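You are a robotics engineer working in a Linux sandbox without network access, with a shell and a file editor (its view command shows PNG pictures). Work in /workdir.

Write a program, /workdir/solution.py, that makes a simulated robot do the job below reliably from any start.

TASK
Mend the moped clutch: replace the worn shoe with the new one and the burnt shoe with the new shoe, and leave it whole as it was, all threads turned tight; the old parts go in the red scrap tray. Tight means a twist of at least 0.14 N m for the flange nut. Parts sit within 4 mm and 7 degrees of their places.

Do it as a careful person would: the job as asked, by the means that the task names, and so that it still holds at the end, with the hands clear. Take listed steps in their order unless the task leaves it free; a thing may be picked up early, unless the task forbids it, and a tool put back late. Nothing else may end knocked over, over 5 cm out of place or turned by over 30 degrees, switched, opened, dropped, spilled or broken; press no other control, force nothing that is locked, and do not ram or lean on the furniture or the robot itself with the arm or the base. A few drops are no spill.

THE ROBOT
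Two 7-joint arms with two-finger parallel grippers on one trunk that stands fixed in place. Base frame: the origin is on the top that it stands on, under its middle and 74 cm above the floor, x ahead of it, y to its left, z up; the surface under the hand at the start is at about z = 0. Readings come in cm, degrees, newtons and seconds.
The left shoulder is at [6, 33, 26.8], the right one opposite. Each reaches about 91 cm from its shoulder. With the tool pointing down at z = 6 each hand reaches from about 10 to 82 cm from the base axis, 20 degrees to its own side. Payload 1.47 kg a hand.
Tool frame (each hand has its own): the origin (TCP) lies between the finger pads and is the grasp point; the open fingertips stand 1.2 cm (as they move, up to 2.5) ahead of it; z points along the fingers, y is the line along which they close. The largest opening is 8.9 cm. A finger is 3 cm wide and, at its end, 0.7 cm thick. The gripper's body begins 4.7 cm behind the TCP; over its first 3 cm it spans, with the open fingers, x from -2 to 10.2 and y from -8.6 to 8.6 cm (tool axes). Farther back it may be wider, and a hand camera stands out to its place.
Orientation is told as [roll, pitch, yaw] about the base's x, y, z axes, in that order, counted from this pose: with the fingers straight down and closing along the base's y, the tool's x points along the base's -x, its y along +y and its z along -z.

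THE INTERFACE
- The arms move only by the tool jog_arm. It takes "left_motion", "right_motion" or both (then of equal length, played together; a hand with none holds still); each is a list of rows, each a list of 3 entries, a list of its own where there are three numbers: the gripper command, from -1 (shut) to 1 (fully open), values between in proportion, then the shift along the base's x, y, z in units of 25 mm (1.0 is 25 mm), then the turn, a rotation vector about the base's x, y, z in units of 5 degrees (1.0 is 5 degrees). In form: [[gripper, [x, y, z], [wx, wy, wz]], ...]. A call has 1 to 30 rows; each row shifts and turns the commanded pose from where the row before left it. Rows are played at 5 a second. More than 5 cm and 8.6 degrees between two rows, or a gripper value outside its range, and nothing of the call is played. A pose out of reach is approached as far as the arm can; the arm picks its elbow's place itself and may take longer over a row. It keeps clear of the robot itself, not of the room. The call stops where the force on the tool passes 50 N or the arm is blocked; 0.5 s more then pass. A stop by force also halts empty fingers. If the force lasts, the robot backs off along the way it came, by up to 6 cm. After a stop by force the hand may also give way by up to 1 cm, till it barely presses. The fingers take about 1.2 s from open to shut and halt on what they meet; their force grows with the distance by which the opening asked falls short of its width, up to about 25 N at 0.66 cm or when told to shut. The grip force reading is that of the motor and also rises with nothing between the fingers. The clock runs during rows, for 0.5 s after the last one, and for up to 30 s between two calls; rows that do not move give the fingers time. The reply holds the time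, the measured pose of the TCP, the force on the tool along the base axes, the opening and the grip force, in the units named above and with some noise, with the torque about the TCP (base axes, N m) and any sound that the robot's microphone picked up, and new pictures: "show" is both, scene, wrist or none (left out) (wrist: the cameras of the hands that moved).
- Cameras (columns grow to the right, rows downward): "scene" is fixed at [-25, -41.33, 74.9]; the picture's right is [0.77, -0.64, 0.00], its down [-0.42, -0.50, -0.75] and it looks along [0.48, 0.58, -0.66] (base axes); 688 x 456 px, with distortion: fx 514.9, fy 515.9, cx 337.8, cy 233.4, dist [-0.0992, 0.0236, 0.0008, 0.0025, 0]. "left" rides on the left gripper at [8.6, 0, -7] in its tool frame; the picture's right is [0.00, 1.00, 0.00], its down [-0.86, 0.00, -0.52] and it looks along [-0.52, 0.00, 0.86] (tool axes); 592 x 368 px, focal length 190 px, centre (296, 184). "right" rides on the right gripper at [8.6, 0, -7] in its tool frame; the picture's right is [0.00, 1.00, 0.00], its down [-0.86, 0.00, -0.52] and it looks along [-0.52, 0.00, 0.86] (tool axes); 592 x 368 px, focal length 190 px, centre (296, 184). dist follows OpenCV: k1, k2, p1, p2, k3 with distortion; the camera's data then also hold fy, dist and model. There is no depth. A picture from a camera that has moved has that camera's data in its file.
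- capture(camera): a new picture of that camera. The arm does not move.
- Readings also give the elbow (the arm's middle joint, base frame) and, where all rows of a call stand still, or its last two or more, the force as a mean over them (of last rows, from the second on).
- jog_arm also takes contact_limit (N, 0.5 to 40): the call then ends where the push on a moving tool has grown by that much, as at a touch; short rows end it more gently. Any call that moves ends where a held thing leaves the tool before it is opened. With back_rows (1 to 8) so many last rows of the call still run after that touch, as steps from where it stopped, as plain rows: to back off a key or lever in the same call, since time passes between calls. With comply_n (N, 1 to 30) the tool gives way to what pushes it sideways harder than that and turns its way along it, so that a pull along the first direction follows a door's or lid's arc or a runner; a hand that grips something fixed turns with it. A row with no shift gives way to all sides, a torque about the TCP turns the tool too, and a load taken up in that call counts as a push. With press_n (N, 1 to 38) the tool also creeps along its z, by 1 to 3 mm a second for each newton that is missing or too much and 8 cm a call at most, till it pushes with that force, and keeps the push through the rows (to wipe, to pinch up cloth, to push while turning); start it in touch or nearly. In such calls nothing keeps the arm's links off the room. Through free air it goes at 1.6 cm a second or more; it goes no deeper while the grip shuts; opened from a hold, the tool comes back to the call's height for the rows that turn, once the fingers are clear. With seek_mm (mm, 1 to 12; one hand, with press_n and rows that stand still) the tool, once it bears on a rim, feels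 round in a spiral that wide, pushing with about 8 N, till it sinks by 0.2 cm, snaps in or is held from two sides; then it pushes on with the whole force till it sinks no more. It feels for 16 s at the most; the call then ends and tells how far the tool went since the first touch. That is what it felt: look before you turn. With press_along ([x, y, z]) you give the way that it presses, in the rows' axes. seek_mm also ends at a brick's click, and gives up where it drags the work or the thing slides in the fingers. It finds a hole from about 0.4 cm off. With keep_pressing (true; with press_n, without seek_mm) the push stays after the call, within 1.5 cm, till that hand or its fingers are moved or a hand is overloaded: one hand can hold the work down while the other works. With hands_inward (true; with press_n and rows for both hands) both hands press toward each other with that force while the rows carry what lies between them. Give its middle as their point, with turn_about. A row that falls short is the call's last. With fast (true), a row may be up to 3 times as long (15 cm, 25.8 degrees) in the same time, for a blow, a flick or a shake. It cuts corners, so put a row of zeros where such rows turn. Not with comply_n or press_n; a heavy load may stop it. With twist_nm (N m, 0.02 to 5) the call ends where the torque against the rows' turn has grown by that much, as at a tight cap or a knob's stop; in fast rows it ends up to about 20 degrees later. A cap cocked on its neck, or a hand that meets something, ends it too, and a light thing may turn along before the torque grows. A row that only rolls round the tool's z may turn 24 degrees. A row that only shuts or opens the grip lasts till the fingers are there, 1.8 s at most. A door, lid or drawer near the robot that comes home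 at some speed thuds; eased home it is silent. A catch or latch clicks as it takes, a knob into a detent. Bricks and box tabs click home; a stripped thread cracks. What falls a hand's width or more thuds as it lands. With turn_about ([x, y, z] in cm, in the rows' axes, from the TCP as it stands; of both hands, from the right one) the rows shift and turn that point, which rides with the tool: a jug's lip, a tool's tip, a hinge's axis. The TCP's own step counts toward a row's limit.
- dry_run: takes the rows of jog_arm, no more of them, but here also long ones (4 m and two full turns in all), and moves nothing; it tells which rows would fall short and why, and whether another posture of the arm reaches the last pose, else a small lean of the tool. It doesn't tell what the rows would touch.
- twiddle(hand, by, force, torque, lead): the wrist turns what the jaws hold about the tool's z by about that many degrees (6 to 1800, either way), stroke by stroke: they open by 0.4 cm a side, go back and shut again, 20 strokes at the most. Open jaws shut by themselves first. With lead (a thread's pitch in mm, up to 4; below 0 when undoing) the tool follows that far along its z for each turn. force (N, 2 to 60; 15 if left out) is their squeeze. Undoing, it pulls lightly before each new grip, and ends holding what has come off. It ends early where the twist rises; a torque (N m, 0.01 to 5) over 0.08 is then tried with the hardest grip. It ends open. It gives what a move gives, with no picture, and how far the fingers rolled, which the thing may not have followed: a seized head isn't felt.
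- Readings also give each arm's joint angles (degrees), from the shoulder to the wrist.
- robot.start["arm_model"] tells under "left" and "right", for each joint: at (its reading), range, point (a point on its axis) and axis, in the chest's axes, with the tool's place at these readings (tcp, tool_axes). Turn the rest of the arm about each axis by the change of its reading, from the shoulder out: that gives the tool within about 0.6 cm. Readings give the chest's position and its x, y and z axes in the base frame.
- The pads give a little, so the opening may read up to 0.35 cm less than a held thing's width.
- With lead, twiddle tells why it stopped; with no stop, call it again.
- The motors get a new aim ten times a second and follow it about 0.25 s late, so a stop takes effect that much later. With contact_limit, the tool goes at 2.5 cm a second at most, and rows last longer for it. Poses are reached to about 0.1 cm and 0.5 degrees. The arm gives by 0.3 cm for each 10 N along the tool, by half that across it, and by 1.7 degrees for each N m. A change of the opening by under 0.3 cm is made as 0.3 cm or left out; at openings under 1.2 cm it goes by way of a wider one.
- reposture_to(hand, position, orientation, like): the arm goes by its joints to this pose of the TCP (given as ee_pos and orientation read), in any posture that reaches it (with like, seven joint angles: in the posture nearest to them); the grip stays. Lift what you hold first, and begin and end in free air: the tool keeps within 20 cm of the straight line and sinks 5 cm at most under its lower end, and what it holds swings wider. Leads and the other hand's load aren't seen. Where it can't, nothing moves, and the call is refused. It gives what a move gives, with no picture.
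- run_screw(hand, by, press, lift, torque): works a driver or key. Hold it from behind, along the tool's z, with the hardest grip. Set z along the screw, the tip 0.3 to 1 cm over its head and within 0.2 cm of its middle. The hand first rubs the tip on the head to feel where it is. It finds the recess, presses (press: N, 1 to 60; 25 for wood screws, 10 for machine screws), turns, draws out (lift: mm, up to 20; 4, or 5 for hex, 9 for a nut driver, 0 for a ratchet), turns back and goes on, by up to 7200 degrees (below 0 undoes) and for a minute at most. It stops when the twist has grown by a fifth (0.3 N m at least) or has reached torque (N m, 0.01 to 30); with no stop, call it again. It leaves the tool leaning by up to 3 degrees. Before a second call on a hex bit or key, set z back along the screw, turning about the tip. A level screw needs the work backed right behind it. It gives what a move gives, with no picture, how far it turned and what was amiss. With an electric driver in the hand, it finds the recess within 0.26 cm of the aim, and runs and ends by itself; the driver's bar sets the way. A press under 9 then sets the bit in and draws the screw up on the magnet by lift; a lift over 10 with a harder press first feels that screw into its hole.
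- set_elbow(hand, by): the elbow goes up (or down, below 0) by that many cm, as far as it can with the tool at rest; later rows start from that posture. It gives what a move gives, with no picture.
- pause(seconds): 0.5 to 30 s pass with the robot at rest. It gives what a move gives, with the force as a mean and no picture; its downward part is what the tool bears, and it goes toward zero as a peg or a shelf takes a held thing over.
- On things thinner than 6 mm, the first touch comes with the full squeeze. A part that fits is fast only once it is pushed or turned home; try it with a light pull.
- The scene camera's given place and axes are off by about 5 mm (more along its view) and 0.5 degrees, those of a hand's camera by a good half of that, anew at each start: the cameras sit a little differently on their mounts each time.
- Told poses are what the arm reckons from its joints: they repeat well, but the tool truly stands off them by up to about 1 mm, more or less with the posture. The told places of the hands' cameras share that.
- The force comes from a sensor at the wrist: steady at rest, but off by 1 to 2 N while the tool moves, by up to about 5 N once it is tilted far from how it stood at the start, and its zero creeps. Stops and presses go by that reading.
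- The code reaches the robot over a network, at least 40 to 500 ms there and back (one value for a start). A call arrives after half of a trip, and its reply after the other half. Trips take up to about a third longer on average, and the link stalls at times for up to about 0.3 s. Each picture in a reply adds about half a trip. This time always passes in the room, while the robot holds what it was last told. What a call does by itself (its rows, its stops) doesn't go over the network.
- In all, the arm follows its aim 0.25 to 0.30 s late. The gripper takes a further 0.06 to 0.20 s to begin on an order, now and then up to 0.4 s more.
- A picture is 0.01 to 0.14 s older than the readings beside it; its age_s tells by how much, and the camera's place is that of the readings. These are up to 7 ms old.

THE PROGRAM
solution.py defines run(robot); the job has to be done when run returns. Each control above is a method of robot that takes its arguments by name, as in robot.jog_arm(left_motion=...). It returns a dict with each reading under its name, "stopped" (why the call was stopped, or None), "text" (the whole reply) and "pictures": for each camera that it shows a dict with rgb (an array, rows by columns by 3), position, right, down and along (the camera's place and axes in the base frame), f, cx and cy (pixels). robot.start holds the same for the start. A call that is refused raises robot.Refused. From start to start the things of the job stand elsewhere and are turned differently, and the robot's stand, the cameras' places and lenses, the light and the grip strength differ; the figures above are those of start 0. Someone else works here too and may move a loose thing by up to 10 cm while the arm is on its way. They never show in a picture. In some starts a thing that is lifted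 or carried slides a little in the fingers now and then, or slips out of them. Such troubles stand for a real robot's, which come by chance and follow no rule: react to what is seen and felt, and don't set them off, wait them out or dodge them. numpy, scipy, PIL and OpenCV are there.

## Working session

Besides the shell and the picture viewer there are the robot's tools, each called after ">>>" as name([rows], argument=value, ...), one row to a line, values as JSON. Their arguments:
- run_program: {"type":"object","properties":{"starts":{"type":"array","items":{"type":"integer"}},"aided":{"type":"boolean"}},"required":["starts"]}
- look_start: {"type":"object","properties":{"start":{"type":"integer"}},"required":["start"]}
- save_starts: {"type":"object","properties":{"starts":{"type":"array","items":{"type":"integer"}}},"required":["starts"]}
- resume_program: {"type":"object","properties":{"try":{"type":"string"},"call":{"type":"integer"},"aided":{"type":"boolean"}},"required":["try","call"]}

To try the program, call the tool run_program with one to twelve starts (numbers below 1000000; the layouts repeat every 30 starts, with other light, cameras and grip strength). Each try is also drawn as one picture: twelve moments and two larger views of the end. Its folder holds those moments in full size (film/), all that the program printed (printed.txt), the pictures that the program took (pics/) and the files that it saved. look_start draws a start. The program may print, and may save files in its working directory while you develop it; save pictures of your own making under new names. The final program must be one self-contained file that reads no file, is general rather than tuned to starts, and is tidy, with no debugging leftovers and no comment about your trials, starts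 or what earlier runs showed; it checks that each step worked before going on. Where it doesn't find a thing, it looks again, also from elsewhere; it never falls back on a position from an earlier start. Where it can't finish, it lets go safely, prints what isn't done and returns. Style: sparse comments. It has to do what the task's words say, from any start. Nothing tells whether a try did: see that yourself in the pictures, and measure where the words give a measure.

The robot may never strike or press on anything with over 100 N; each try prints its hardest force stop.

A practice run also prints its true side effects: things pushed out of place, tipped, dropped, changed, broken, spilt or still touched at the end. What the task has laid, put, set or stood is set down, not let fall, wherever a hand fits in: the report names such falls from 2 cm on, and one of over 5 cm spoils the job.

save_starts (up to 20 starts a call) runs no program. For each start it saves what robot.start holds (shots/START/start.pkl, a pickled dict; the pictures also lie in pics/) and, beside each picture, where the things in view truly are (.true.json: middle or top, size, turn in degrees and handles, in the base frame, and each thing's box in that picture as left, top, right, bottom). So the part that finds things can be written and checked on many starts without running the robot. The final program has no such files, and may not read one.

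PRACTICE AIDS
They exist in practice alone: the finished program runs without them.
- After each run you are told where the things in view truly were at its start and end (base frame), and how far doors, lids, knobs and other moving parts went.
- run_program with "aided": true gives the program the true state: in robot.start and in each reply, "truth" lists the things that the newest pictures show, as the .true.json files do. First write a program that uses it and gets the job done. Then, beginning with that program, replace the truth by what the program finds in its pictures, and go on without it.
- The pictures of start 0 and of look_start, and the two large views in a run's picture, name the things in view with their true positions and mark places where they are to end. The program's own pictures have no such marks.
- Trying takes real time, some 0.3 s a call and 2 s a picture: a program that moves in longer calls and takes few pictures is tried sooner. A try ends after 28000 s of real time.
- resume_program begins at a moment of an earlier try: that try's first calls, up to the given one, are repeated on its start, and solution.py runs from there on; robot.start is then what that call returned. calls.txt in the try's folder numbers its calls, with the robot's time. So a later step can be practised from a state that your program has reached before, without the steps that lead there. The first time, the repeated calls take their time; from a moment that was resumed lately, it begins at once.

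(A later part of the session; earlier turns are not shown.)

```bash
cd /workdir && cat src/d_worker.py
```

```text
# ---------------------------------------------------------------- handling

BENCH = (-8, 56, -40, 50)
AHEAD = pose(z=-3.2)
LOOKOUTS = [tool(26, 18, 30, 0, 31), tool(24, -6, 30, 0, 31), tool(36, -10, 29, 180), tool(36, 12, 29, 180),
            tool(33, 34, 29, 180), tool(28, 22, 29, 90), tool(16, 10, 29, 130), tool(28, -16, 29, 90)]
LEANS = [DOWN @ spin([roll, pitch, 0]) for roll in range(-52, 53, 13) for pitch in range(-65, 66, 5)]


class Worker:
    """Looks for parts and moves them with the left arm."""

    def __init__(self, robot):
        self.robot = robot
        self.arm = Arm(robot, 'left')
        self.camera_error = EYE
        self.parts, self.chance = [], np.random.default_rng(0)
        self.floor = self.plate = self.tray = self.held_by = None

    @property
    def load(self):
        return next((part for part in self.parts if part.holder is self.arm), None)

    def solids(self, but=()):
        return [solid for part in self.parts if part not in but and part.holder not in but for solid in part.solids]

    def look(self):
        picture = self.robot.capture(camera='left')['pictures']['left']
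        return View(picture, self.camera_error, self.arm.pose, self.arm.width)

    # ---- getting about

    def glide(self, goal, end=None):
        arm = self.arm
        self.floor.update(self.solids(but=[arm]))
        with suppress(FellShort):
            for path in Route(arm, self.floor, self.load, goal).paths():
                low = max(T[2, 3] for T in path) < max(30, goal[2, 3], arm.z) + 2
                awkward = tilt_of(goal @ DOWN) > 35 and max(map(arm.strain, path)) > max(arm.strain(arm.aim), 20) + 10
                if low and not awkward and arm.reaches(path + ([] if end is None else line(goal, end))):
                    note('   path', len(path), ' '.join('%.0f' % T[2, 3] for T in path) if self.load else '')
                    arm.follow(path)
                    note('   at', fmt(arm.pose), arm.reading('joint angles').round())
                    return True
        return False

    def rise(self, z):
        """Goes up to z at least; after the first few cm the tool also turns straight down."""
        arm = self.arm
        clear, top = raised(arm.aim, np.clip(z - arm.z, 0, 3)), at_height(level(arm.aim), max(arm.z, z)) @ DOWN
        with suppress(FellShort):
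            arm.follow(line(arm.aim, clear) + line(clear, top))

    def straighten(self):
        """Brings the elbow upright again, at the nearest place that is easy for the arm."""
        arm = self.arm
        self.floor.update(self.solids(but=[arm]))
        easy = arm.over(arm.aim, arm.z, np.clip(arm.roll(arm.aim), -130, 130), 24)
        lift = self.floor.lift(easy[None], Route(arm, self.floor, self.load, easy).points, np.array([9]), 3.3)[0]
        easy = raised(easy, max(lift + 2, 0))
        with suppress(FellShort):
            if arm.swivel < 120 and self.glide(easy):
                return arm.reposture(easy, 35)
        self.rise(28)
        arm.reposture(arm.over(self.plate.pose, 30))

    def travel(self, goal, end=None):
        """Goes to goal over everything in the way; False if goal, or end after it, is out of reach."""
        if self.arm.swivel < (65 if self.load else 40) and self.glide(goal, end):
            return True
        if self.arm.swivel < 15:
            return False
        self.straighten()
        return self.glide(goal, end)

    def must_travel(self, goal):
        if not self.travel(goal):
            raise Mishap('there is no way to a place that the hand has to get to')

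    def overviews(self):
        """Pictures of the whole bench from above."""
        arm = self.arm
        self.rise(30)
        if not self.load:
            arm.opening = OPEN
        arm.reposture(LOOKOUTS[0])
        for lookout in LOOKOUTS:
            path = arm.sweep(lookout, 4.5)
            if arm.reaches(path):
                arm.follow(path)
                yield self.look()

    # ---- finding things

    def sightings(self, shape, views, area=BENCH, height=0., cell=.3):
        """Distinct poses at which the views show a shape, the surest first."""
        found = []
        for view in views:
            for score, T in spot(shape, view, area, height, cell):
                hiding = [apply(T, solid) for solid in shape.solids + shape.covers]
                fit = Fit([(shape, EYE)], [view], T, (.5, .5, 0, 0, 0, 6), hiding, (4, 3, 2, 1.5))
                if fit.good:
                    found.append((score * fit.share ** 2, fit.pose))
        ranked = [T for _, T in sorted(found, key=lambda sighting: -sighting[0])]
        return [T for k, T in enumerate(ranked) if all(apart(T, other) > shape.spacing / 2 for other in ranked[:k])]

    def refit(self, part, views, spread, reaches=(6, 4, 2.5, 1.5)):
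        """Corrects the pose of a part that is about where it is thought to be."""
        fit = Fit([(part.shape, EYE)], views, part.pose, spread, self.solids(), reaches)
        note('refit', part.name, fit, part.pose)
        if fit.good:
            part.place(fit.pose, part.holder)
        return fit.good

    def sight_clutch(self):
        """Takes a picture and sets the clutch where it is for the arm's present posture."""
        view = self.look()
        self.refit(self.plate, [view], (.1, .1, .07, 0, 0, .1))
        return view

    def sight_load(self, view):
        """Finds how the held part sits in the fingers."""
        part, pinch = self.load, self.arm.pose @ pose(z=1.7)
        shape, held = part.shape, inv(pinch) @ part.pose

        def fitted(offset):
            solids = [apply(pinch @ offset, solid) for solid in shape.solids]
            return Fit([(shape, offset)], [view], pinch, shape.play, solids, (10, 7, 4, 2.5, 1.5)), offset

        fit, offset = fitted(held)
        if not fit.good:
            slides = map(nudge, itertools.product((0, .6, -.6), [0], (0, .5, 1.1), [0], (0, 10, -10), [0]))
            fit, offset = max((fitted(slide @ held @ turn) for slide in slides for turn in shape.turns),
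                              key=lambda option: option[0].good * option[0].share * option[0].count)
        note('held', part.name, fit, pinch, fmt(inv(held) @ offset))
        if fit.good:
            part.place(fit.pose @ offset, self.arm)
        return fit.good

    def recognise(self, part, view, reach):
        """Looks in one picture for a loose part within reach of where it was."""
        shape, was = part.shape, part.pose
        if self.refit(part, [view], (.4, .4, .03, 0, 0, 4)):
            return True
        x, y = was[:2, 3]
        twins = [other.pose for other in self.parts if other.shape is shape and other is not part]
        area = (max(x - reach, BENCH[0]), min(x + reach, BENCH[1]), max(y - reach, BENCH[2]), min(y + reach, BENCH[3]))
        for T in self.sightings(shape, [view], area):
            if all(apart(T, twin) > shape.spacing / 2 for twin in twins):
                part.lay(T, was)
                note('   moved', part.name, fmt(was), fmt(part.pose))
                return True
        return False

    def search(self, part):
        if not any(self.recognise(part, view, 99) for view in self.overviews()):
            raise Mishap(f'the {part.name} is not to be seen')

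    def circle(self, T, height, rolls, back=0.):
        """Pictures of a place from several sides."""
        stations = (self.arm.over(T, height, roll, 23) @ pose(x=back) for roll in rolls)
        return [self.look() for station in stations if self.travel(station)]

    def evidence(self, part, view):
        """For each of the part's hues, how much each pixel speaks for that hue of the part being there."""
        others = [other for other in self.parts if other is not part]
        known, unknown = view.cover(self.solids(but=[part]) + ROBOT), self.floor.unknown(view)
        ends = view.cover([apply(self.tray.pose, end) for end in TRAY.ends]) & ~view.fingers
        bare, images = ~known & ~unknown, []
        for hue in part.shape.hues:
            alike = view.cover([s for other in others if hue in other.shape.hues for s in other.solids] + ROBOT, 2)
            has = cv2.morphologyEx(view.colours[hue], cv2.MORPH_CLOSE, np.ones((4, 4), np.uint8))
            has = np.maximum(has, .8 * bare * (1 - view.colours['mat']))
            sure = np.select([alike, unknown], [.05, .1 if hue == 'plain' else .4], 1)
            if hue == 'plain' and ends.any():
                sure = np.where(ends, sure * view.darker(ends), sure)
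            if hue in PLATE.hues:
                plate = view.cover([apply(self.plate.pose, oblong(4.9, 6.7, .8))], 0)
                plate &= ~view.cover([s for other in others if other is not self.plate for s in other.solids])
                has, sure = np.where(plate, has * view.unlike(plate), has), np.where(plate, 1, sure)
            images.append(np.where(view.fingers, 0, has * sure - (1 - has) * np.where(bare, 1, .5)).astype(np.float32))
        return images

    def rested(self, shape, T):
        """A pose near T at which a shape lies still on the bare mat, or T where it leans on something."""
        up = max(shape.rests, key=lambda up: up @ T[2, :3])
        turn = np.degrees(np.cross(T[:3, :3] @ up, [0, 0, 1]))
        middle, body = apply(T, shape.middle), apply(T, shape.points)
        level_pose = pose(*middle) @ spin(turn) @ pose(*-middle) @ T
        level_pose = raised(level_pose, -apply(level_pose, shape.points)[:, 2].min())
        moved = abs(apply(level_pose, shape.points) - body)[:, 2].max()
        return level_pose if moved < (.35 if self.floor.under(body, 1).any() else .8) else T

    def examine(self, part, views, reach):
        """Finds how a fallen part lies within reach of where it is thought to be, and how sure that is."""
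        shape = part.shape
        self.floor.update(self.solids(but=[part]))
        evidence, found = [self.evidence(part, view) for view in views], []
        for tilt in (0, 90, 180):
            guess, score = match_outline(shape, views, evidence, part.pose, reach, self.floor, tilt)
            for T in (self.rested(shape, guess @ alike) for alike in shape.lookalikes):
                fit = Fit([(shape, EYE)], views, T, (.3, .3, .3, 5, 5, 5), self.solids(but=[part]), (4, 3, 2, 1.5))
                T = self.rested(shape, fit.pose) if fit.good else T
                doubts = (fit.share < .6 and abs(T[2, 2]) > .9) + sum(T[2, :3] @ was[2, :3] > .7 for was in part.missed_at)
                found.append((score + .5 * max(fit.share - .55, 0) * fit.good - .08 * doubts, score, T))
        _, score, T = max(found, key=lambda option: option[0])
        return T, score

    def locate(self, part):
        """Finds a part that may have fallen anywhere: near where it was, on the whole bench, or about the clutch."""
        was, sides, best, sure = at_height(level(part.pose), 0), (130, 45, -45, -130), None, .08
        self.rise(19)
        self.arm.opening = OPEN
        for centre, views, reach, doubt in ((was, lambda: self.circle(was, 19, sides), 22, 0),
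                                            (was, self.overviews, 45, .15),
                                            (self.plate.pose, lambda: self.circle(self.plate.pose, 17, sides, 4), 10, 0)):
            part.place(centre)
            views = list(views())
            T, score = self.examine(part, views, reach) if len(views) > 1 else (None, 0)
            if score - doubt > sure:
                best, sure = T, score - doubt
            if sure > .3:
                break
        if best is not None:
            part.place(best)
            if not part.upright or part.shape in (NUT, SPRING) or sure < .3:
                body = apply(best, part.shape.points)
                views = self.circle(pose(*body.mean(0)), max(body[:, 2].max() + 7, 13), (-130, -65, 0, 65, 130), 3)
                best, sure = self.examine(part, views, 3) if len(views) > 2 else (best, sure)
        part.place(best if sure > .08 else was)
        if sure <= .08:
            raise Mishap(f'the {part.name} is not to be seen')
        if part.upright:
            part.lay(best, was)

    # ---- picking up and putting down

    def approach(self, part, grips, rise):
        """Brings the hand to rise before the best of the grips that can be had, and returns that grip, if any."""
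        arm, options = self.arm, []
        self.floor.update(self.solids(but=[part, part.holder or part]))
        for grip in grips:
            T = part.pose @ grip.pose
            room = self.floor.room(apply(T, grip.hand))
            if room >= 0 and arm.strain(T) < 50:
                options.append((grip.cost + arm.strain(T) + 20 * (grip is not part.grip) + 14 / (room + .25), grip))
        for _, grip in sorted(options, key=lambda option: option[0])[:30]:
            T, arm.opening = part.pose @ grip.pose, grip.opening
            if self.travel(raised(T @ AHEAD, rise - 3.2), T):
                note('approach', part.name, _, len(options), grip.width, fmt(T))
                return grip
        return None

    def grasp(self, part, grip):
        """Goes down over the part and shuts the fingers; backs off if it is not between them."""
        arm, hover, goal = self.arm, self.arm.aim, part.pose @ grip.pose
        above = at_height(goal @ AHEAD, arm.z)
        arm.follow(line(arm.aim, above) + line(above, goal @ AHEAD, .5), contact_limit=5)
        arm.settle(goal @ AHEAD, .07)
        arm.lower(goal, 4, .35)
        offset, short = inv(arm.pose) @ part.pose, arm.z - goal[2, 3]
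        if short < .4 and abs(arm.grip(0) - grip.width) < .6 and arm.width > .1:
            arm.held_width, part.holder, part.offset, self.held_by = arm.width, arm, offset, grip
            part.missed_at = []
            note('gripped', part.name, arm.width, short, arm.reading('wrist_force'))
            return True
        note('missed', part.name, arm.width, short)
        part.missed_at.append(part.pose)
        arm.grip(grip.opening)
        arm.follow(line(arm.aim, arm.aim @ AHEAD, .8) + line(arm.aim @ AHEAD, hover))
        return False

    @cached_property
    def leans(self):
        """The leans of the tool that the arm can take over the mat."""
        places = [pose(*self.arm.shoulder + polar(32, -45)[:2], 4, yaw) for yaw in range(0, 360, 15)]
        return np.array([lean for lean in LEANS if min(self.arm.strain(T @ lean) for T in places) < 11])

    def righted(self, shape, grip, hand, most=66):
        """The pose on the mat, about the origin, that is nearest to upright with the tool leaning by less than most."""
        if tilt_of(grip @ DOWN) < min(most, 30) and apply(grip, hand)[:, 2].min() > -.2:
            return EYE
        poses = self.leans @ inv(grip)
        bottom = (poses[:, 2, :3] @ shape.points.T).min(1) + poses[:, 2, 3]
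        gap = np.maximum(bottom - (self.leans[:, 2, :3] @ hand.T).min(1), 0)
        lean = np.degrees(np.arccos(np.clip(-self.leans[:, 2, 2], -1, 1)))
        slope = np.maximum(abs(poses[:, 2, 0]), abs(self.leans[:, 2, 1]))
        unfit = np.sum([gap > shape.fall, lean > most, slope > shape.slope], 0)
        k = np.argmin(np.arccos(np.clip(poses[:, 2, 2], -1, 1)) + .1 * gap + 9 * unfit)
        return pose(*-apply(poses[k], shape.points).mean(0)[:2], gap[k] - bottom[k]) @ poses[k]

    def odd_grips(self, part):
        """Grips for a part that lies anyhow, those that let it be turned upright being the cheaper."""
        (skin, normals), T = part.shape.skin, part.pose
        middle, skin = skin.mean(0), skin[normals[:, 2] > -.9]
        on_pad = [*itertools.product((1.1, .7, .4), (0, .7, -.7)), (.3, 1.22), (.3, -1.22)]
        for (point, axis, width), side, lean, (depth, off) in itertools.product(
                part.shape.pinches, (1, -1), (0, 15, -15, 28, -28, 45, -45), on_pad):
            x, y, z = side * T[:3, :3] @ axis
            if abs(z) < .65:
                opening = max(width + 1.3, 2.2)
                hand = tool(*apply(T, point), np.degrees(np.arctan2(-x, y))) @ spin([np.degrees(np.arcsin(-z)), 0, 0])
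                hand = hand @ spin([0, lean, 0]) @ pose(x=off, z=depth - fingertip(width))
                along, across, ahead = apply(inv(hand) @ T, skin).T
                struck = (abs(along) < 1.6) & (ahead < fingertip(width)) & (abs(abs(across) - opening / 2 - 1) < 1.2)
                if not struck.any() and ahead.min() > -4 and self.floor.room(apply(hand, hand_points(width))) >= 0:
                    grip = Grip(inv(T) @ hand, width, opening)
                    tilt = tilt_of(self.righted(part.shape, grip.pose, grip.hand))
                    grip.cost = (.2 * abs(lean) + 35 * abs(z) - 12 * depth + 4 * abs(off) + 2 * norm(middle - point)
                                 + .3 * tilt + 12 * (tilt > 39) + 35 * (tilt > max(39, tilt_of(T) - 47)))
                    yield grip

    def drag(self, part):
        """Moves a part that leaves no room for the fingers into the open, from behind or else by pressing on it."""
        skin, tip, strokes = apply(part.pose, part.shape.skin[0][:400]), fingertip(0), {}
        top = skin[np.argmax(skin[:, 2] - .5 * norm(skin[:, :2] - skin.mean(0)[:2], axis=1))]
        fingers = np.vstack([finger_points(0, side) for side in (1, -1)])
        for way in ring(1, n=12):
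            cost = 30 * self.floor.crowding(skin, 3.5 * way) + self.chance.uniform(0, 20)
            for back, yaw, lean in itertools.product((0, 1.3, 2, 3, 4), range(0, 360, 30), (0, 15, -15, 30, -30)):
                hand = tool(*top - back * way - [0, 0, .6 * (back > 0)], yaw, lean) @ pose(1.3 * np.sign(lean), 0, -tip)
                along, across, ahead = apply(inv(hand), skin).T
                struck = (abs(along) < 1.6) & (ahead < tip) & (abs(across) < .8 + .7 * np.minimum(tip - ahead, 2))
                in_line = (abs(np.cross(way, skin - top)[:, 2]) < .7) & (skin[:, 2] > top[2] - .5)
                if not back or ((top - skin[in_line]) @ way > back - 2.5).any() and not struck.any():
                    shift = (3.5 + (back > 0)) * way
                    crowding = self.floor.crowding(apply(hand, fingers), shift)
                    touch = Grip(inv(part.pose) @ hand, 0, 0, cost + 60 * crowding + .5 * abs(lean) + 30 * (back == 0))
                    strokes[touch] = shift, back == 0
        arm, touch = self.arm, self.approach(part, strokes, 5)
        if not touch:
            raise Mishap(f'the {part.name} is out of reach')
        goal, (shift, pressing) = part.pose @ touch.pose, strokes[touch]
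        arm.follow(line(arm.aim, raised(goal, 1.5), .8), contact_limit=4)
        arm.lower(raised(goal, -.8 * pressing), 2)
        options = dict(press_n=3, press_along=[0, 0, -1]) if pressing else dict(contact_limit=8)
        arm.play(line(arm.aim, pose(*shift) @ arm.aim, .25), **options)
        note('dragged', part.name, shift, pressing, fmt(goal), fmt(arm.pose), arm.reply['stopped'])
        arm.go(raised(arm.aim, 3), .6)

    def make_room(self, part):
        """Takes away a loose part that is in the way of the fingers, or else moves the part itself."""
        body = apply(part.pose, part.shape.points)
        for other in self.parts:
            if other is not part and other.upright and other.shape.grips:
                if cdist(body, apply(other.pose, other.shape.points)).min() < 2.5:
                    grip = self.approach(other, other.shape.grips, 6.5)
                    if grip and self.refit(other, [self.look()], (.4, .4, .03, 0, 0, 4)) and self.grasp(other, grip):
                        self.draw(other)
                        return self.park(other)
        self.drag(part)

    def pick(self, part):
        """Picks a loose part up, if possible with its own grip."""
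        for _ in range(10):
            grip, was = part.upright and self.approach(part, part.shape.grips, 6.5), part.pose
            if grip and self.recognise(part, self.look(), 13):
                shift, rotation = difference(was @ grip.pose, part.pose @ grip.pose)
                if norm(shift) < 1.2 and norm(rotation) < 10 and self.grasp(part, grip):
                    return
                if len(part.missed_at) < 2:
                    continue
            elif grip:
                part.missed_at.append(was)
            else:
                self.floor.update(self.solids(but=[part]))
                grip = self.approach(part, list(self.odd_grips(part)), 5)
                if not grip:
                    self.make_room(part)
                elif self.grasp(part, grip):
                    return self.draw(part)
            self.locate(part)
        raise Mishap(f'the {part.name} could not be picked up')

    def reach_for(self, part, grips, rise):
        """Hovers over a part on the clutch and takes a close look."""
        part.grip = self.approach(part, grips, rise)
        if not part.grip:
            raise Mishap(f'the {part.name} is out of reach')
        self.refit(part, [self.sight_clutch()], (.1, .1, .03, 0, 0, 2), (3, 2, 1.5))

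    def draw(self, part):
        """Lifts the held part straight off what it lies on."""
        rise = part.shape.rise + .5 if apart(part.pose, self.plate.pose) < 6 else 2
        if self.arm.follow(line(self.arm.aim, raised(self.arm.aim, rise), .35), contact_limit=20):
            self.release(part, part.pose)
            raise Mishap(f'the {part.name} is stuck')

    def lift_off(self, part):
        for _ in range(3):
            self.reach_for(part, part.shape.grips[:part.shape.seated_grips], 6)
            if self.grasp(part, part.grip):
                return self.draw(part)
        raise Mishap(f'the {part.name} could not be gripped')

    def fetch(self, part):
        """Gets the part in hand from wherever it is."""
        if part.holder is self.plate:
            self.lift_off(part)
        elif part is not self.load:
            self.pick(part)

    def release(self, part, T, holder=None):
        part.place(T, holder)
        self.arm.grip(self.held_by.opening)
        with suppress(FellShort):
            self.arm.follow(line(self.arm.aim, raised(self.arm.aim @ pose(z=-2.5), .5), .6))

    def let_go(self):
        """After a slip: lowers what may still hang in the fingers, and finds the part."""
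        arm, part = self.arm, self.load
        part.place(part.pose)
        width = arm.grip(0)
        if width > .15:
            arm.lower(at_height(arm.aim, 3), 3, .4)
            arm.grip(min(width + 1.5, OPEN))
        self.locate(part)

    def set_down(self, part, place, tries):
        """Lowers the held part till it stands; False if it meets something too early. Later tries allow for a slide."""
        arm, hover = self.arm, self.arm.aim
        goal = place @ inv(part.offset)
        if arm.follow(line(arm.aim, raised(goal, min(1.2 + .7 * tries, 3.2)), .4), contact_limit=4):
            arm.go(hover)
            return False
        if tilt_of(place) < 3:
            arm.lower(raised(goal, -.8), 2.5, .18)
        else:  # the force reading wanders while the tool leans far
            arm.lower(goal, 7, .18)
        note('set down', part.name, arm.z - goal[2, 3], fmt(part.pose), fmt(arm.pose))
        self.release(part, pose(*part.pose[:2, 3] - place[:2, 3]) @ place)
        return True

    def carry(self, part, *rankings):
        """Carries the held part over the first place in the rankings that is in reach, and returns that place."""
        for places in rankings:
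            within = (T for T in places if self.arm.strain(T @ inv(part.offset)) < 12)
            for place in itertools.islice(within, 16):
                goal = place @ inv(part.offset)
                if self.travel(raised(goal, 3.5), goal):
                    return place
        raise Mishap(f'there is no place for the {part.name}')

    def places(self, part, rest):
        """Places on free mat for the held part to rest at, the best first, with room for the hand to take it again."""
        arm, floor, hand, upright, ranked = self.arm, self.floor, rest @ inv(part.offset), tilt_of(rest) < 3, []
        own = part.grip or part.shape.grips[0]
        points = np.vstack([apply(rest, part.shape.points), apply(hand, self.held_by.hand),
                            part.shape.points, apply(own.pose, hand_points(own.opening))]) + [0, 0, .05]
        for x, y in itertools.product(range(10, 52, 2), range(-36, 44, 2)):
            reach, from_other_arm = arm.bearing(pose(x, y))[0], arm.bearing(pose(x, -y))[0]
            if 23 < reach < 66 and from_other_arm > 22 and floor.room(np.array([[x, y, 0.]])) == 4:
                cost = .3 * apart(pose(x, y), self.plate.pose)
                if not upright:
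                    cramped = (floor.under(ring(10.5, centre=(x, y, 0)), 2) > 7).mean()
                    cost = 60 * cramped + .3 * abs(reach - 42) + self.chance.uniform(0, 8)
                for turn in range(-180, 180, 30 if upright else 15):
                    T = pose(x, y, 0, yaw_of(arm.pose) - yaw_of(hand) + turn)
                    room = floor.room(apply(T, points))
                    if room > 0:
                        ranked.append((cost + 30 / room + abs(turn) / 90, T))
        for _, T in sorted(ranked, key=lambda option: option[0]):
            if not upright or arm.strain(T @ own.pose) < 4:
                yield T @ rest

    def park(self, part):
        """Sets the held part down on free mat, as near to upright as may be."""
        rests = [self.righted(part.shape, inv(part.offset), self.held_by.hand, most) for most in (66, 50, 15)]
        taken = []
        for tries in range(4):
            self.floor.update(self.solids(but=[self.arm]) + taken)
            place = self.carry(part, *(self.places(part, rest) for rest in rests))
            if self.set_down(part, place, tries):
                if self.held_by not in part.shape.grips:
                    self.locate(part)
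                elif not part.upright:
                    part.place(at_height(level(part.pose), 0))
                return
            taken += [apply(place, prism(ring(6), 0, 3))]
        raise Mishap(f'the {part.name} could not be set down')

    def insert(self, part, seat):
        """Lowers the held part onto its seat on the clutch; True if it has gone home."""
        arm, shape = self.arm, part.shape
        self.must_travel(raised(self.plate.pose @ seat @ inv(part.offset), shape.rise + 1.2))
        for tries, miss in enumerate([np.zeros(3)] * 2 + list(ring(.13, n=4))):
            if not self.sight_load(self.sight_clutch()):
                break
            goal, spiral = pose(*miss) @ self.plate.pose @ seat @ inv(part.offset), shape.spirals[tries > 0]
            arm.settle(raised(goal, shape.rise))
            note('insert', part.name, fmt(goal), fmt(arm.pose))
            arm.lower(raised(goal, -.25), shape.push, .15 if shape.rise < 3 else .25)
            note('   down', arm.z - goal[2, 3], fmt(arm.pose), arm.reading('wrist_force'), arm.reading('moment'))
            if spiral and arm.z > goal[2, 3] + shape.home / 2:
                arm.play([arm.aim] * 2, press_n=shape.push, press_along=[0, 0, -1], seek_mm=spiral)
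                note('   sought', arm.z - goal[2, 3], fmt(arm.pose), arm.reply['stopped'])
            if arm.z < goal[2, 3] + shape.home:
                return True
            arm.follow(line(arm.aim, raised(goal, shape.rise + .4), .5))
        return False

    def bring_home(self, part, seat):
        """Ends with the part held on its seat; if the grip is of no use, it is set down and gripped anew."""
        for _ in range(8):
            self.fetch(part)
            if self.held_by is part.grip and self.insert(part, seat):
                return
            self.park(part)
        raise Mishap(f'the {part.name} does not go into its place')

    def sits(self, part, seat, turn=5.):
        """Checks from two sides that a part lies on its seat, and notes where it is."""
        views = self.circle(self.plate.pose, 16, (45, -45))
        if not views:
            raise Mishap('the clutch is not to be seen')
        self.refit(self.plate, views, (.1, .1, .07, 0, 0, .1))
        seen = self.refit(part, views, (.15, .15, .3, 4, 4, 3))
        error = inv(seat) @ part.offset
        note('sits', part.name, fmt(error))
        if not seen or error[2, 3] > .4 or tilt_of(error) > 5 + 7 * (part.shape is SPRING):
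            self.locate(part)
            return False
        part.offset = at_height(level(part.offset), seat[2, 3])
        self.refit(part, views, (.1, .1, .03, 0, 0, 2), (3, 2, 1.5))
        note('     ', part.name, fmt(inv(seat) @ part.offset))
        return apart(seat, part.offset) < .3 and abs(wrap(yaw_of(part.offset) - yaw_of(seat))) < turn
```

```bash
cd /workdir && cat src/b_vision.py
```

```text
# ---------------------------------------------------------------- pictures

TINTS = {'yellow': (.5, .5, -1), 'orange': (1, -1, 0), 'blue': (-.8, -.2, 1), 'red': (1, -.5, -.5),
         'light': (.33, .33, .33), 'any': (0, 0, 0)}


def between(value, low, high, soft=.04):
    return np.clip(np.minimum(value - low, high - value) / (2 * soft) + .5, 0, 1)


class View:
    """A picture of the hand camera. mount is the error of the camera's told pose."""

    def __init__(self, picture, mount, hand, width):
        self.rgb = picture['rgb'].astype(np.float32)
        self.light = 255 * (self.rgb / 255) ** 1.6
        told = pose(*picture['position'])
        told[:3, :3] = np.transpose([picture['right'], picture['down'], picture['along']])
        self.camera = told @ mount
        self.focal = picture['f']
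        self.centre = np.array([picture['cx'], picture['cy']]) - .5
        self.size = np.array(self.rgb.shape[1::-1])
        self.fingers = self.cover([apply(hand, finger_points(width, side)) for side in (1, -1)], 2)
        self.fingers[int(.88 * self.size[1]):] = True
        self.colours = self.classify()

    def classify(self):
        red, green, blue = cv2.split(np.log(cv2.GaussianBlur(self.rgb, (0, 0), .6) + 4))
        r, b = red - green, blue - green
        greenish = (between(r, -.5, -.12) * between(b, -.4, .08) > .5) & ~self.fingers
        bright = green - np.median(green[greenish] if greenish.any() else green)
        if greenish.mean() > .05:  # the mat serves as a colour reference
            r, b = r - np.median(r[greenish]) - .25, b - np.median(b[greenish]) - .14
        colours = {'mat': between(r, -.5, -.13) * between(b, -.4, .04),
                   'yellow': between(r, -.1, .5) * between(b, -9, -.7),
                   'orange': between(r, .2, .85) * between(b, -9, -.15),
                   'red': between(r, .7, 9) * between(b, -.5, .4),
                   'blue': between(r, -9, -.15) * between(b, .2, 9),
                   'brass': between(r, -.05, .4) * between(b, -9, -.14),
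                   'grey': between(r, -.13, .15) * between(b, -.2, .2)}
        colours['light'] = colours['grey'] * between(bright, .4, 9, .15)
        colours['plain'] = between(r, -.13, .3) * between(b, -.35, .2)
        colours['bluish'] = between(b, .14, 9)
        return {name: (image * ~self.fingers).astype(np.float32) for name, image in colours.items()}

    def unlike(self, mask):
        """How far each pixel's colour is from the usual one within a mask, from 0 to 1."""
        shades = np.log(self.rgb + 4)
        usual = np.median(shades[mask & ~self.fingers], 0) if (mask & ~self.fingers).any() else 0
        unlike = between(norm(shades - usual, axis=2), .45, 99, .15)
        return cv2.morphologyEx(unlike, cv2.MORPH_CLOSE, np.ones((3, 3), np.uint8))

    def darker(self, mask):
        """How far each pixel is darker in red than is usual within a mask, from 0 to 1; print does not count."""
        shade = cv2.morphologyEx(np.log(self.rgb[..., 0] + 4), cv2.MORPH_CLOSE, np.ones((11, 11), np.uint8))
        return between(np.median(shade[mask]) - shade, .2, 99, .08)

    def project(self, points):
        local = (points - self.camera[:3, 3]) @ self.camera[:3, :3]
        return self.focal * local[..., :2] / np.maximum(local[..., 2:], .5) + self.centre

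    def ground(self, z):
        """The point at height z that each pixel looks at."""
        pixels = (np.indices(self.size).T - self.centre) / self.focal
        rays = np.dstack([pixels, np.ones(pixels.shape[:2])]) @ self.camera[:3, :3].T
        return self.camera[:3, 3] + rays * (z - self.camera[2, 3]) / np.minimum(rays[..., 2:], -1e-3)

    def cover(self, solids, grow=1):
        """Mask of the pixels that convex point sets hide."""
        mask = np.zeros(self.rgb.shape[:2], np.uint8)
        for points in solids:
            cv2.fillConvexPoly(mask, cv2.convexHull(np.round(self.project(points)).astype(np.int32)), 1)
        return cv2.dilate(mask, np.ones((2 * grow + 1,) * 2, np.uint8)) > 0

    def sample(self, image, points):
        """An image's values at a two-dimensional array of points, 0 outside."""
        pixels = self.project(points).astype(np.float32)
        return cv2.remap(image, pixels[..., 0], pixels[..., 1], cv2.INTER_LINEAR)

    def match(self, edges, T, hidden, reach):
        """For each visible model point: the point, the picture's edge near it, its normal, and if there is one."""
        eye = apply(inv(T), self.camera[:3, 3])
        local, tangent, outward = edges[:, :3], edges[:, 3:6], edges[:, 6:9]
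        pixels = self.project(apply(T, local))
        facing = ((eye - local) * outward).sum(1) / norm(eye - local, axis=1)
        seen = ((pixels > 3) & (pixels < self.size - 4)).all(1) & ((edges[:, 12] == 0) | (facing * edges[:, 12] > .03))
        column, row = np.round(pixels[seen]).astype(int).T
        seen[seen] = ~hidden[row, column]
        local, pixels, tint = local[seen], pixels[seen], edges[seen, 9:12]
        if not seen.any():
            return local, pixels, pixels, seen[seen]
        along = self.project(apply(T, local + .01 * tangent[seen])) - pixels
        normal = along[:, ::-1] * [1, -1] / norm(along, axis=1)[:, None]
        normal *= np.sign(((self.project(apply(T, local + .01 * outward[seen])) - pixels) * normal).sum(1))[:, None]
        offsets = np.arange(-reach - 1, reach + 1.1, .5)
        grid = (pixels[:, None] + normal[:, None] * offsets[:, None]).astype(np.float32)
        profile = cv2.remap(self.light, grid[..., 0], grid[..., 1], cv2.INTER_CUBIC, borderMode=cv2.BORDER_REPLICATE)
        fall = profile[:, :-2] - profile[:, 2:]
        fall = np.where(tint.any(1)[:, None], (fall * tint[:, None]).sum(2), norm(fall, axis=2) / 1.7)
        before, peak, after = fall[:, :-2], fall[:, 1:-1], fall[:, 2:]
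        strong = (peak >= before) & (peak >= after) & (peak > .8 + .03 * profile[:, 2:-2].mean(2))
        merit = np.where(strong, peak, 0) * np.exp(-.5 * (offsets[2:-2] / reach) ** 2)
        best = np.arange(len(local)), merit.argmax(1)
        curve = np.minimum(before[best] - 2 * peak[best] + after[best], -1e-6)
        offset = offsets[2:-2][best[1]] + .25 * np.clip((before[best] - after[best]) / curve, -2, 2)
        return local, pixels + normal * offset[:, None], normal, merit[best] > 0


class Fit:
    """Fits the edges of a rigid group, given as (shape, offset) members, to pictures.

    spread is the leeway of the pose along and about its own axes; solids hide the edges that lie below their tops.
    """

    def __init__(self, members, views, start, spread, solids=(), reaches=(6, 4, 2.5, 1.5), mount_spread=(0,) * 6):
        spread = np.r_[spread, mount_spread, .25]
        free = np.flatnonzero(spread)
        state = np.zeros(13)
        pairs = [(view, shape, offset,
                  view.fingers | view.cover([s for s in solids if s[:, 2].max() > (start @ offset)[2, 3] + shape.top]))
                 for view in views for shape, offset in members]

        def placed(x):
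            """Each member's pose as the camera would see it without the mount error x."""
            T, undo = start @ nudge(x[:6]), inv(nudge(x[6:12]))
            return [view.camera @ undo @ inv(view.camera) @ T @ offset for view, _, offset, _ in pairs]

        def residuals(x):
            return np.concatenate([((pair[0].project(apply(T, local)) - edge) * normal).sum(1) + x[12]
                                   for pair, T, (local, edge, normal, _) in zip(pairs, placed(x), matches)])

        for reach in reaches:
            matches = [view.match(shape.edges(apply(inv(T), view.camera[:3, 3])), T, hidden, reach)
                       for (view, shape, _, hidden), T in zip(pairs, placed(state))]
            found = np.concatenate([match[3] for match in matches])
            for _ in range(3):
                error = residuals(state)
                J = np.transpose([(residuals(state + 1e-3 * np.eye(13)[k]) - error) / 1e-3 for k in free])
                weight = found / (1 + (error / (.3 * reach)) ** 2) ** 2 / (.25 * reach) ** 2
                normal_matrix = J.T @ (J * weight[:, None]) + np.diag(spread[free] ** -2)
                state[free] -= np.linalg.solve(normal_matrix, J.T @ (weight * error) + state[free] / spread[free] ** 2)
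        self.pose, self.mount = start @ nudge(state[:6]), nudge(state[6:12])
        self.count = int((found & (abs(residuals(state)) < .8)).sum())
        self.share = self.count / max(len(found), 1)
        self.good = self.share > members[0][0].share and self.count >= members[0][0].count


def spot(shape, view, area, height=0., cell=.3):
    """Poses within area (x0, x1, y0, y1) at which the picture has a shape's colours, as (score, pose), best first."""
    half = int(max(abs(points[:, :2]).max() for points, _, _ in shape.colours) / cell * 1.42) + 1
    xs, ys = (np.arange(low - half * cell, high + (half + 1) * cell, cell) for low, high in (area[:2], area[2:]))
    grid = np.stack(np.meshgrid(xs, ys, [height], indexing='ij'), -1)[:, :, 0]
    layers = [view.sample(view.colours[colour], grid + [0, 0, points[0, 2]]) for points, colour, _ in shape.colours]
    yaws = np.arange(0, shape.period, shape.yaw_step)
    scores = np.zeros((len(yaws), len(xs), len(ys)), np.float32)
    for score, yaw in zip(scores, yaws):
        for layer, (points, _, weight) in zip(layers, shape.colours):
            kernel = np.zeros((2 * half + 1,) * 2, np.float32)
            cells = np.round(apply(pose(yaw=yaw), points)[:, :2] / cell).astype(int) + half
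            np.add.at(kernel, tuple(cells.T), weight / len(points))
            score += cv2.filter2D(layer, -1, kernel, borderType=cv2.BORDER_CONSTANT)
    scores, grid = scores[:, half:-half, half:-half], grid[half:-half, half:-half]
    best, found = scores.max(0), []
    while len(found) < 4 and best.max() > shape.score:
        i, j = np.unravel_index(best.argmax(), best.shape)
        found.append((float(best[i, j]), pose(*grid[i, j], yaws[scores[:, i, j].argmax()])))
        best[norm(grid - grid[i, j], axis=2) < shape.spacing] = 0
    return found


def match_outline(shape, views, evidence, near, reach, floor, tilt):
    """The pose, within 45 degrees of a tilt, at which a shape covers most evidence, and how well (about 1 at best).

    evidence holds, for each view, an image for each of the shape's hues.
    """
    rng = np.random.default_rng(0)
    skin, normals = (shape.skin[0] - shape.middle).astype(np.float32), shape.skin[1].astype(np.float32)
    hue, size = shape.hue_at(shape.skin[0]), norm(skin, axis=1).mean()

    def scores(turns, places, blurred, n):
        R = turns.as_matrix().astype(np.float32).transpose(0, 2, 1)
        points, outward, total = skin[:n] @ R + places[:, None].astype(np.float32), normals[:n] @ R, 0
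        for view, images in zip(views, blurred):
            sight = view.camera[:3, 3] - places
            facing = (outward @ (sight / norm(sight, axis=1)[:, None])[..., None].astype(np.float32))[..., 0]
            for k, image in enumerate(images):
                mine = hue[:n] == k
                total += 4 * (np.maximum(facing[:, mine], 0) * view.sample(image, points[:, mine])).sum(1) / n / len(views)
        ground, z = floor.under(points, 0), points[..., 2]
        sunk = np.clip(ground - z - .2 * (ground > 0), 0, .5).mean(1) + np.maximum(-z.min(1), 0)
        afloat = np.maximum((z - floor.under(points, 1)).min(1) - .2, 0)
        steady = np.exp(60 * ((R[:, :, 2] @ shape.rests.T).max(1) - 1))
        ruled_out = (abs(np.degrees(np.arccos(np.clip(R[:, 2, 2], -1, 1))) - tilt) > 45) | (floor.hill(places) > 2)
        return total - .5 * sunk - .1 * afloat + .06 * steady * (ground.max(1) < 1) - ruled_out

    step = max(.4, reach / 70)
    xs, ys = (np.arange(-reach, reach + step, step) + centre for centre in apply(near, shape.middle)[:2])
    grid = np.stack(np.meshgrid(xs, ys, np.arange(.5, 11, .5), indexing='ij'), -1).reshape(len(xs), -1, 3)
    hull = np.mean([view.sample(cv2.GaussianBlur(np.max(images, 0), (0, 0), 2 * size), grid)
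                    for view, images in zip(views, evidence)], 0)
    above = grid[..., 2] - floor.under(grid, 4)
    weight = np.exp(12 * (hull - (floor.hill(grid) > 2.)) - .5 * np.maximum(above - size, 0), dtype=float).ravel()
    places = grid.reshape(-1, 3)[rng.choice(weight.size, 4000 if tilt == 90 else 2500, p=weight / weight.sum())]
    places += rng.normal(0, .25 * size, places.shape)
    turns = Rotation.from_euler('zxz', rng.uniform([0, tilt - 35, 0], [360, tilt + 35, 360], places.shape), degrees=True)
    for stage in range(8):
        scale, n = .75 ** stage, int(80 * 1.42 ** stage)
        blurred = [[cv2.GaussianBlur(image, (0, 0), .6 + size * scale) for image in images] for images in evidence]
        best = scores(turns, places, blurred, n)
        keep = np.argsort(-best)[:len(best) // 2]
        turns, places, best = turns[keep], places[keep], best[keep]
        for _ in range(6 + 7 * stage):
            stride = scale * rng.random((len(best), 1))
            new_turns = Rotation.from_rotvec(rng.normal(0, .35, places.shape) * stride) * turns
            new_places = places + rng.normal(0, .2 * size, places.shape) * stride
            score = scores(new_turns, new_places, blurred, n)
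            better = score > best
            turns = Rotation.from_quat(np.where(better[:, None], new_turns.as_quat(), turns.as_quat()))
            places, best = np.where(better[:, None], new_places, places), np.maximum(score, best)
    k = best.argmax()
    return pose(*places[k]) @ spin(turns[k].as_rotvec(degrees=True)) @ pose(*-shape.middle), float(best[k])


# ---------------------------------------------------------------- shapes

def edge(points, tangent, outward, tint, facing=0):
    """Edge points; the tint falls in the outward direction. facing 1 or -1: only seen from outside or inside."""
    n = len(points)
    return np.c_[points, np.broadcast_to(tangent, (n, 3)), np.broadcast_to(outward, (n, 3)),
                 np.tile([*TINTS[tint], facing], (n, 1))]


def arc(radius, first, last, z, n, tint, sign=1, facing=0, centre=(0, 0, 0)):
    angles = first + (last - first) * (np.arange(n) + .5) / n
    return edge(polar(radius, angles, z) + centre, polar(1, angles + 90), polar(sign, angles), tint, facing * sign)


def outline(corners, z, n, tint, sign=1, facing=0, closed=True):
    corners = np.c_[np.array(corners)[:, :2], np.full(len(corners), z)]
    sides = list(zip(corners, np.roll(corners, -1, 0)))[:None if closed else -1]
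    return np.vstack([edge(a + np.outer((np.arange(n) + 1) / (n + 1), b - a), (b - a) / norm(b - a),
                           sign * np.cross(b - a, [0, 0, 1]) / norm(b - a), tint, facing * sign) for a, b in sides])


def oblong(x, y, z=0.):
    return np.array([(x, -y, z), (x, y, z), (-x, y, z), (-x, -y, z)], float)


def ring(radius, z=0., n=24, centre=(0, 0, 0)):
    return polar(radius, np.arange(n) * 360 / n, z) + centre


def border(corners, n=8):
    return np.vstack([np.linspace(a, b, n, endpoint=False) for a, b in zip(corners, np.roll(corners, -1, 0))])


def prism(corners, bottom, top):
    return np.vstack([corners * [1, 1, 0] + [0, 0, z] for z in (bottom, top)])


def sector(inner, outer, first, last):
    return polar(np.array([[inner], [outer]]), np.linspace(first, last, 4)).reshape(-1, 3)


class Grip:
    """A pose of the tool in a part's frame, the width that it meets, and how far the fingers open for it."""

    def __init__(self, T, width, opening, cost=0.):
        self.pose, self.width, self.opening, self.cost = T, width, opening, cost

    @cached_property
    def hand(self):
        """The hand's points in the tool frame, with the fingers open and shut."""
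        return np.vstack([hand_points(self.opening), hand_points(self.width)])


class Shape:
    """A kind of thing: its edges, its colours as (points, colour, weight), and the convex solids that it is made of.

    A loose one has grips for when it lies upright, and pinches (point, closing axis, width) for when it does not.
    It comes clear of its seat at rise, goes in with a force of push, and is home within that distance of the seat.
    If it misses, it feels for the seat in a spiral, whose width in mm is given for the first try and for later ones.
    When it is being turned upright, it may be let go as high as fall; slope limits how far its own x axis and the
    fingers' closing line may then be off level.
    """
    period, yaw_step, spacing, score = 360, 6, 5., .6
    share, count, fall, slope, spirals = .5, 30, 1.2, 1., (0, 0)
    lines, underside, covers, hues, lookalikes = None, None, [], ['plain'], [EYE]
    grips, seated_grips, turns = [], None, [EYE]

    @property
    def top(self):
        """Solids that rise above this height can hide the edges."""
        return max(self.lines[:, 2].max() + .6, 1.3)

    @cached_property
    def skin(self):
        """Points spread over the surface, in random order, and their outward normals."""
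        rng, hulls = np.random.default_rng(0), [ConvexHull(solid) for solid in self.solids]
        faces = np.vstack([hull.points[hull.simplices] for hull in hulls])
        areas = norm(np.cross(faces[:, 1] - faces[:, 0], faces[:, 2] - faces[:, 0]), axis=1).cumsum()
        chosen = rng.permutation(np.searchsorted(areas, np.linspace(0, areas[-1], 1500, endpoint=False)))
        points = (faces[chosen] * rng.dirichlet((1, 1, 1), len(chosen))[..., None]).sum(1)
        normals = np.vstack([hull.equations[:, :3] for hull in hulls])[chosen]
        beyond = np.c_[points + .03 * normals, np.ones(len(points))]
        outside = np.all([(beyond @ hull.equations.T).max(1) > 0 for hull in hulls], 0)
        return points[outside], normals[outside]

    @cached_property
    def points(self):
        return np.vstack(self.solids + [self.skin[0][:60]])

    @cached_property
    def middle(self):
        return self.skin[0].mean(0)

    @cached_property
    def rests(self):
        """The directions that can point up while it lies on a level top."""
        planes = ConvexHull(self.points).equations
        feet = self.middle - planes[:, :3] * (planes @ [*self.middle, 1])[:, None]
        return -planes[(feet @ planes[:, :3].T + planes[:, 3]).max(1) < 1e-3, :3]

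    def hue_at(self, points):
        return np.zeros(len(points), int)

    def edges(self, eye):
        return self.lines if eye[2] > 0 or self.underside is None else self.underside


class Plate(Shape):
    period, hues = 180, ['brass']
    bolts = oblong(4.1, 5.9)
    lines = np.vstack([outline(oblong(5.18, 7.), .77, 30, 'yellow', facing=-1),
                       outline(oblong(5.18, 7.), 0, 30, 'yellow', facing=1)]
                      + [outline(ring(.56, n=6, centre=bolt), z, 3, 'yellow', -1, facing)
                         for bolt in bolts for z, facing in ((1.22, -1), (.77, 1))])
    colours = [(border(oblong(4.7, 6.6, .8))[abs(border(oblong(4.7, 6.6))[:, 1]) > 4], 'yellow', .7),
               (border(oblong(6.6, 8.2)), 'mat', .5), (ring(3., .8), 'mat', -.5)]
    solids = [prism(oblong(5.2, 7), 0, .8)]
    covers = [prism(ring(5.7), 2.8, 7), prism(ring(1.6), 7, 9.9)]
    score, share = .55, .65


class Carrier(Shape):
    solids = ([prism(ring(4.75), 2.8, 3.5), prism(ring(.85), 3.5, 6.6), prism(ring(.6), 6.6, 9.9)]
              + [prism(ring(1.1, n=8, centre=(0, pin, 0)), 3.5, 5.5) for pin in (3.7, -3.7)]
              + [prism(ring(.56, n=6, centre=bolt), 0, 1.25) for bolt in Plate.bolts])


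class Tray(Shape):
    period, spacing, hues = 180, 10., ['red']
    lines = outline(oblong(9.4, 7.4), 2.5, 26, 'red', facing=-1)
    colours = [(np.vstack([border(oblong(9.2, 7.2, 2.)), border(oblong(8.4, 6.4, 2.))]), 'red', .6),
               (border(oblong(11., 9., 2.)), 'mat', .4), (border(oblong(10.3, 8.3, 2.)), 'red', -.4)]
    solids = [prism(oblong(9.6, 7.6), 0, .4)] + [prism(oblong(*half) + side * np.array(middle), 0, 2.5)
                                                 for half, middle in (((.3, 7.6), (9.3, 0, 0)), ((9.6, .3), (0, 7.3, 0)))
                                                 for side in (1, -1)]
    ends = [oblong(2.6, 5.9, .4) + [x, 0, 0] for x in (6.3, -6.3)]  # one of them bears a printed label
    share = .7


PIVOT = np.array([3.7, 0, 0])
POSTS = polar(3.7, np.array([37.5, 132.5]))


def shoe_edges(tint):
    return np.vstack([arc(2.51, 3, 150, 1.83, 40, tint, -1), arc(4.89, 2, 21, 1.83, 6, tint),
                      arc(1.18, 180, 360, 1.83, 20, tint, centre=PIVOT),
                      arc(.39, 0, 360, 1.83, 14, tint, -1, centre=PIVOT),
                      outline(polar(np.array([4.5, 2.5]), 152.6), 1.83, 10, tint, closed=False)])


def shoe_solids(radius):
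    corners = [sector(2.5, radius, a, a + 32) for a in (24, 56, 88, 120)]
    corners += [sector(2.5, 4.88, 0, 24), ring(1.18, n=10, centre=PIVOT)]
    return [prism(c, 0, 1.85) for c in corners] + [prism(ring(.25, n=6, centre=post), 1.8, 2.8) for post in POSTS]


class Shoe(Shape):
    lines = np.vstack([shoe_edges('light'), arc(4.46, 27, 146, 1.81, 40, 'light'), arc(5.17, 27, 146, 1.8, 40, 'orange'),
                       outline(polar(np.array([4.5, 5.2]), 23.6), 1.8, 3, 'orange', closed=False),
                       outline(polar(np.array([5.2, 4.5]), 148.7), 1.8, 3, 'orange', closed=False)])
    underside = lines * (np.arange(13) != 2)
    face = polar(np.array([[3.], [3.9]]), np.arange(-10, 150, 8), 1.8).reshape(-1, 3)
    around = np.vstack([polar(6., np.arange(0, 160, 12), 1.8), polar(1.6, np.arange(30, 150, 20), 1.8),
                        polar(3.7, np.array([-32, 166]), 1.8)])
    colours = [(polar(4.83, np.arange(28, 146, 5), 1.8), 'orange', .4), (face, 'light', .35),
               (around, 'light', -.25), (around, 'mat', .25)]
    solids = shoe_solids(5.18)
    share, play, hues = .7, (.3, .15, .3, 1, 3, 3), ['plain', 'orange']
    rise, push, home, spirals, seated_grips = 2.2, 4.5, .35, (0, 2), 3
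    grips = [Grip(tool(*polar(3.7, angle, .75 + .024 * abs(lean)), angle + side) @ spin([0, lean, 0]) @ pose(z=-2),
                  3., 4.1, .8 * abs(lean) + .06 * abs(angle - 85))
             for lean in (0, 10, -10, 18, -18, 26, -26) for side in (90, -90)
             for angle in (85, 73, 97, 61, 109, 49, 121, 37, 133)]
    turns = [pose(yaw=yaw) for yaw in (0, 9, -9)]  # it slides through the fingers along its arc
    pinches = ([(polar(3.7, angle, .9), polar(1, angle), 2.75) for angle in range(20, 150, 15)]
               + [(PIVOT + [0, 0, .9], polar(1, angle), 2.4) for angle in (-20, 0, 20)]
               + [(polar(3.7, angle, .9), (0, 0, 1), 1.8) for angle in (0, 70, 85, 100)])

    def hue_at(self, points):
        return (norm(points[:, :2], axis=1) > 4.5) & (points[:, 1] > .44 * points[:, 0]) & (len(self.hues) > 1)


class OldShoe(Shoe):
    lines = np.vstack([shoe_edges('any'), arc(4.92, 27, 146, 1.8, 40, 'any')])
    underside = lines * (np.arange(13) != 2)
    colours = [(Shoe.face, 'grey', .65), (Shoe.around, 'grey', -.35), (Shoe.around, 'mat', .35)]
    solids = shoe_solids(4.95)
    share, hues = .6, ['plain']


class Spring(Shape):
    period, spacing, count, hues = 180, 2.5, 20, ['bluish']
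    eyes = np.array([(2.5, 0, 0), (-2.5, 0, 0)])
    lines = np.vstack([np.vstack([arc(.54, first, first + 280, .16, 14, 'blue', centre=eye),
                                  arc(.31, 0, 360, .16, 12, 'blue', -1, centre=eye)])
                       for eye, first in zip(eyes, (-140, 40))])
    colours = [(np.array([(x, y, .55) for x in np.linspace(-1.2, 1.2, 9) for y in (-.25, 0, .25)]), 'blue', .6),
               (np.vstack([ring(.42, .15, 8, eye) for eye in eyes]), 'blue', .4),
               (border(oblong(3.6, 1.1, .5)), 'blue', -.8)]
    lookalikes = [pose(z=.54) @ spin([roll, 0, 0]) @ pose(z=-.54) for roll in range(0, 360, 45)]
    solids = ([prism(polar(.56, np.arange(22.5, 360, 45)), -1.45, 1.45)[:, ::-1] + [0, 0, .52]]
              + [prism(ring(.54, n=10, centre=eye), 0, .18) for eye in eyes])
    play = (.2, .1, .1, 1, 2, 1.5)
    rise, push, home, fall, slope = 1.4, 2.5, .45, .1, .3
    grips = [Grip(pose(yaw=yaw) @ tool(1.9, 0, 2.72, 0), 1.04, 1.9) for yaw in (0, 180)]
    pinches = ([((x, 0, .54), polar(1, angle)[::-1], 1.04) for x in (0, 1.5, -1.5) for angle in range(0, 180, 15)]
               + [((0, 0, .1), (1, 0, 0), 6.05)])

    def edges(self, eye):
        side = np.cross([1, 0, 0], eye - [0, 0, .56])
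        side /= norm(side)
        axis = np.linspace([-1.1, 0, .56], [1.1, 0, .56], 10)
        return np.vstack([self.lines] + [edge(axis + .48 * s, [1, 0, 0], s, 'blue') for s in (side, -side)])


class Nut(Shape):
    period, yaw_step, spacing, count, score, hues = 60, 15, 2.5, 14, .5, ['brass']
    lines = np.vstack([outline(ring(.99, n=6), 1.28, 4, 'yellow', facing=-1),
                       arc(.53, 0, 360, 1.28, 16, 'yellow', -1), arc(1.08, 0, 360, .1, 30, 'yellow', facing=1)])
    underside = np.vstack([arc(1.08, 0, 360, 0, 30, 'yellow'), arc(.53, 0, 360, 0, 16, 'yellow', -1)])
    lookalikes = [pose(yaw=yaw) for yaw in (0, 20, 40)]
    colours = [(ring(.72, 1.28, 12), 'brass', .65), (ring(2.1, .6), 'mat', .35), (ring(2.1, .6), 'brass', -.6)]
    solids = [prism(ring(1.08, n=12), 0, .25), prism(ring(.99, n=6), .25, 1.3)]
    play = (.15, .05, .03, .3, .3, .3)
    rise, push, home, spirals = 1.05, 3., .18, (3, 3)
    grips = [Grip(tool(0, 0, 2.8, yaw), 1.68, 3.2) for yaw in range(0, 360, 60)]
    pinches = [((0, 0, .65), polar(1, angle), 2.) for angle in range(0, 180, 15)]


class Bell(Shape):
    period, spacing, count = 60, 8., 50
    holes = polar(3.6, np.arange(30, 360, 60))
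    lines = np.vstack([arc(5.57, 0, 360, 3.36, 120, 'any', facing=-1), arc(5.65, 0, 360, 0, 80, 'any', facing=1)]
                      + [arc(.81, 0, 360, 3.38, 16, 'light', -1, centre=hole) for hole in holes])
    underside = np.vstack([arc(5.65, 0, 360, 0, 80, 'any'), arc(5.33, 0, 360, 0, 80, 'light', -1)])
    lookalikes = [pose(yaw=yaw) for yaw in (0, 20, 40)]
    colours = [(np.vstack([ring(5., 3.4), polar(3.6, np.arange(0, 360, 60), 3.4)]), 'light', .7),
               (holes + [0, 0, 3.4], 'light', -.3), (ring(6.8, 3.4), 'mat', .3), (ring(6.4, 3.4), 'light', -.4)]
    solids = [prism(ring(5.65), 0, 3.4), prism(ring(1.56, n=12), 3.4, 5.)]
    play = (.2, .15, .3, 1, 2, 3)
    rise, push, home, spirals = 6.8, 7., .3, (0, 3)
    grips = [Grip(tool(0, 0, 6.05, yaw), 3.1, 4.6) for yaw in range(0, 360, 30)]
    pinches = ([((0, 0, 4.7), polar(1, angle), 3.1) for angle in range(0, 180, 15)]
               + [(polar(4.8, angle, 1.7), (0, 0, 1), 3.4) for angle in range(0, 360, 30)]
               + [(polar(5.45, angle, 1.1), polar(1, angle), .5) for angle in range(0, 360, 30)])


PLATE, CARRIER, TRAY = Plate(), Carrier(), Tray()
SHOE, OLD_SHOE, SPRING, NUT, BELL = Shoe(), OldShoe(), Spring(), Nut(), Bell()
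```

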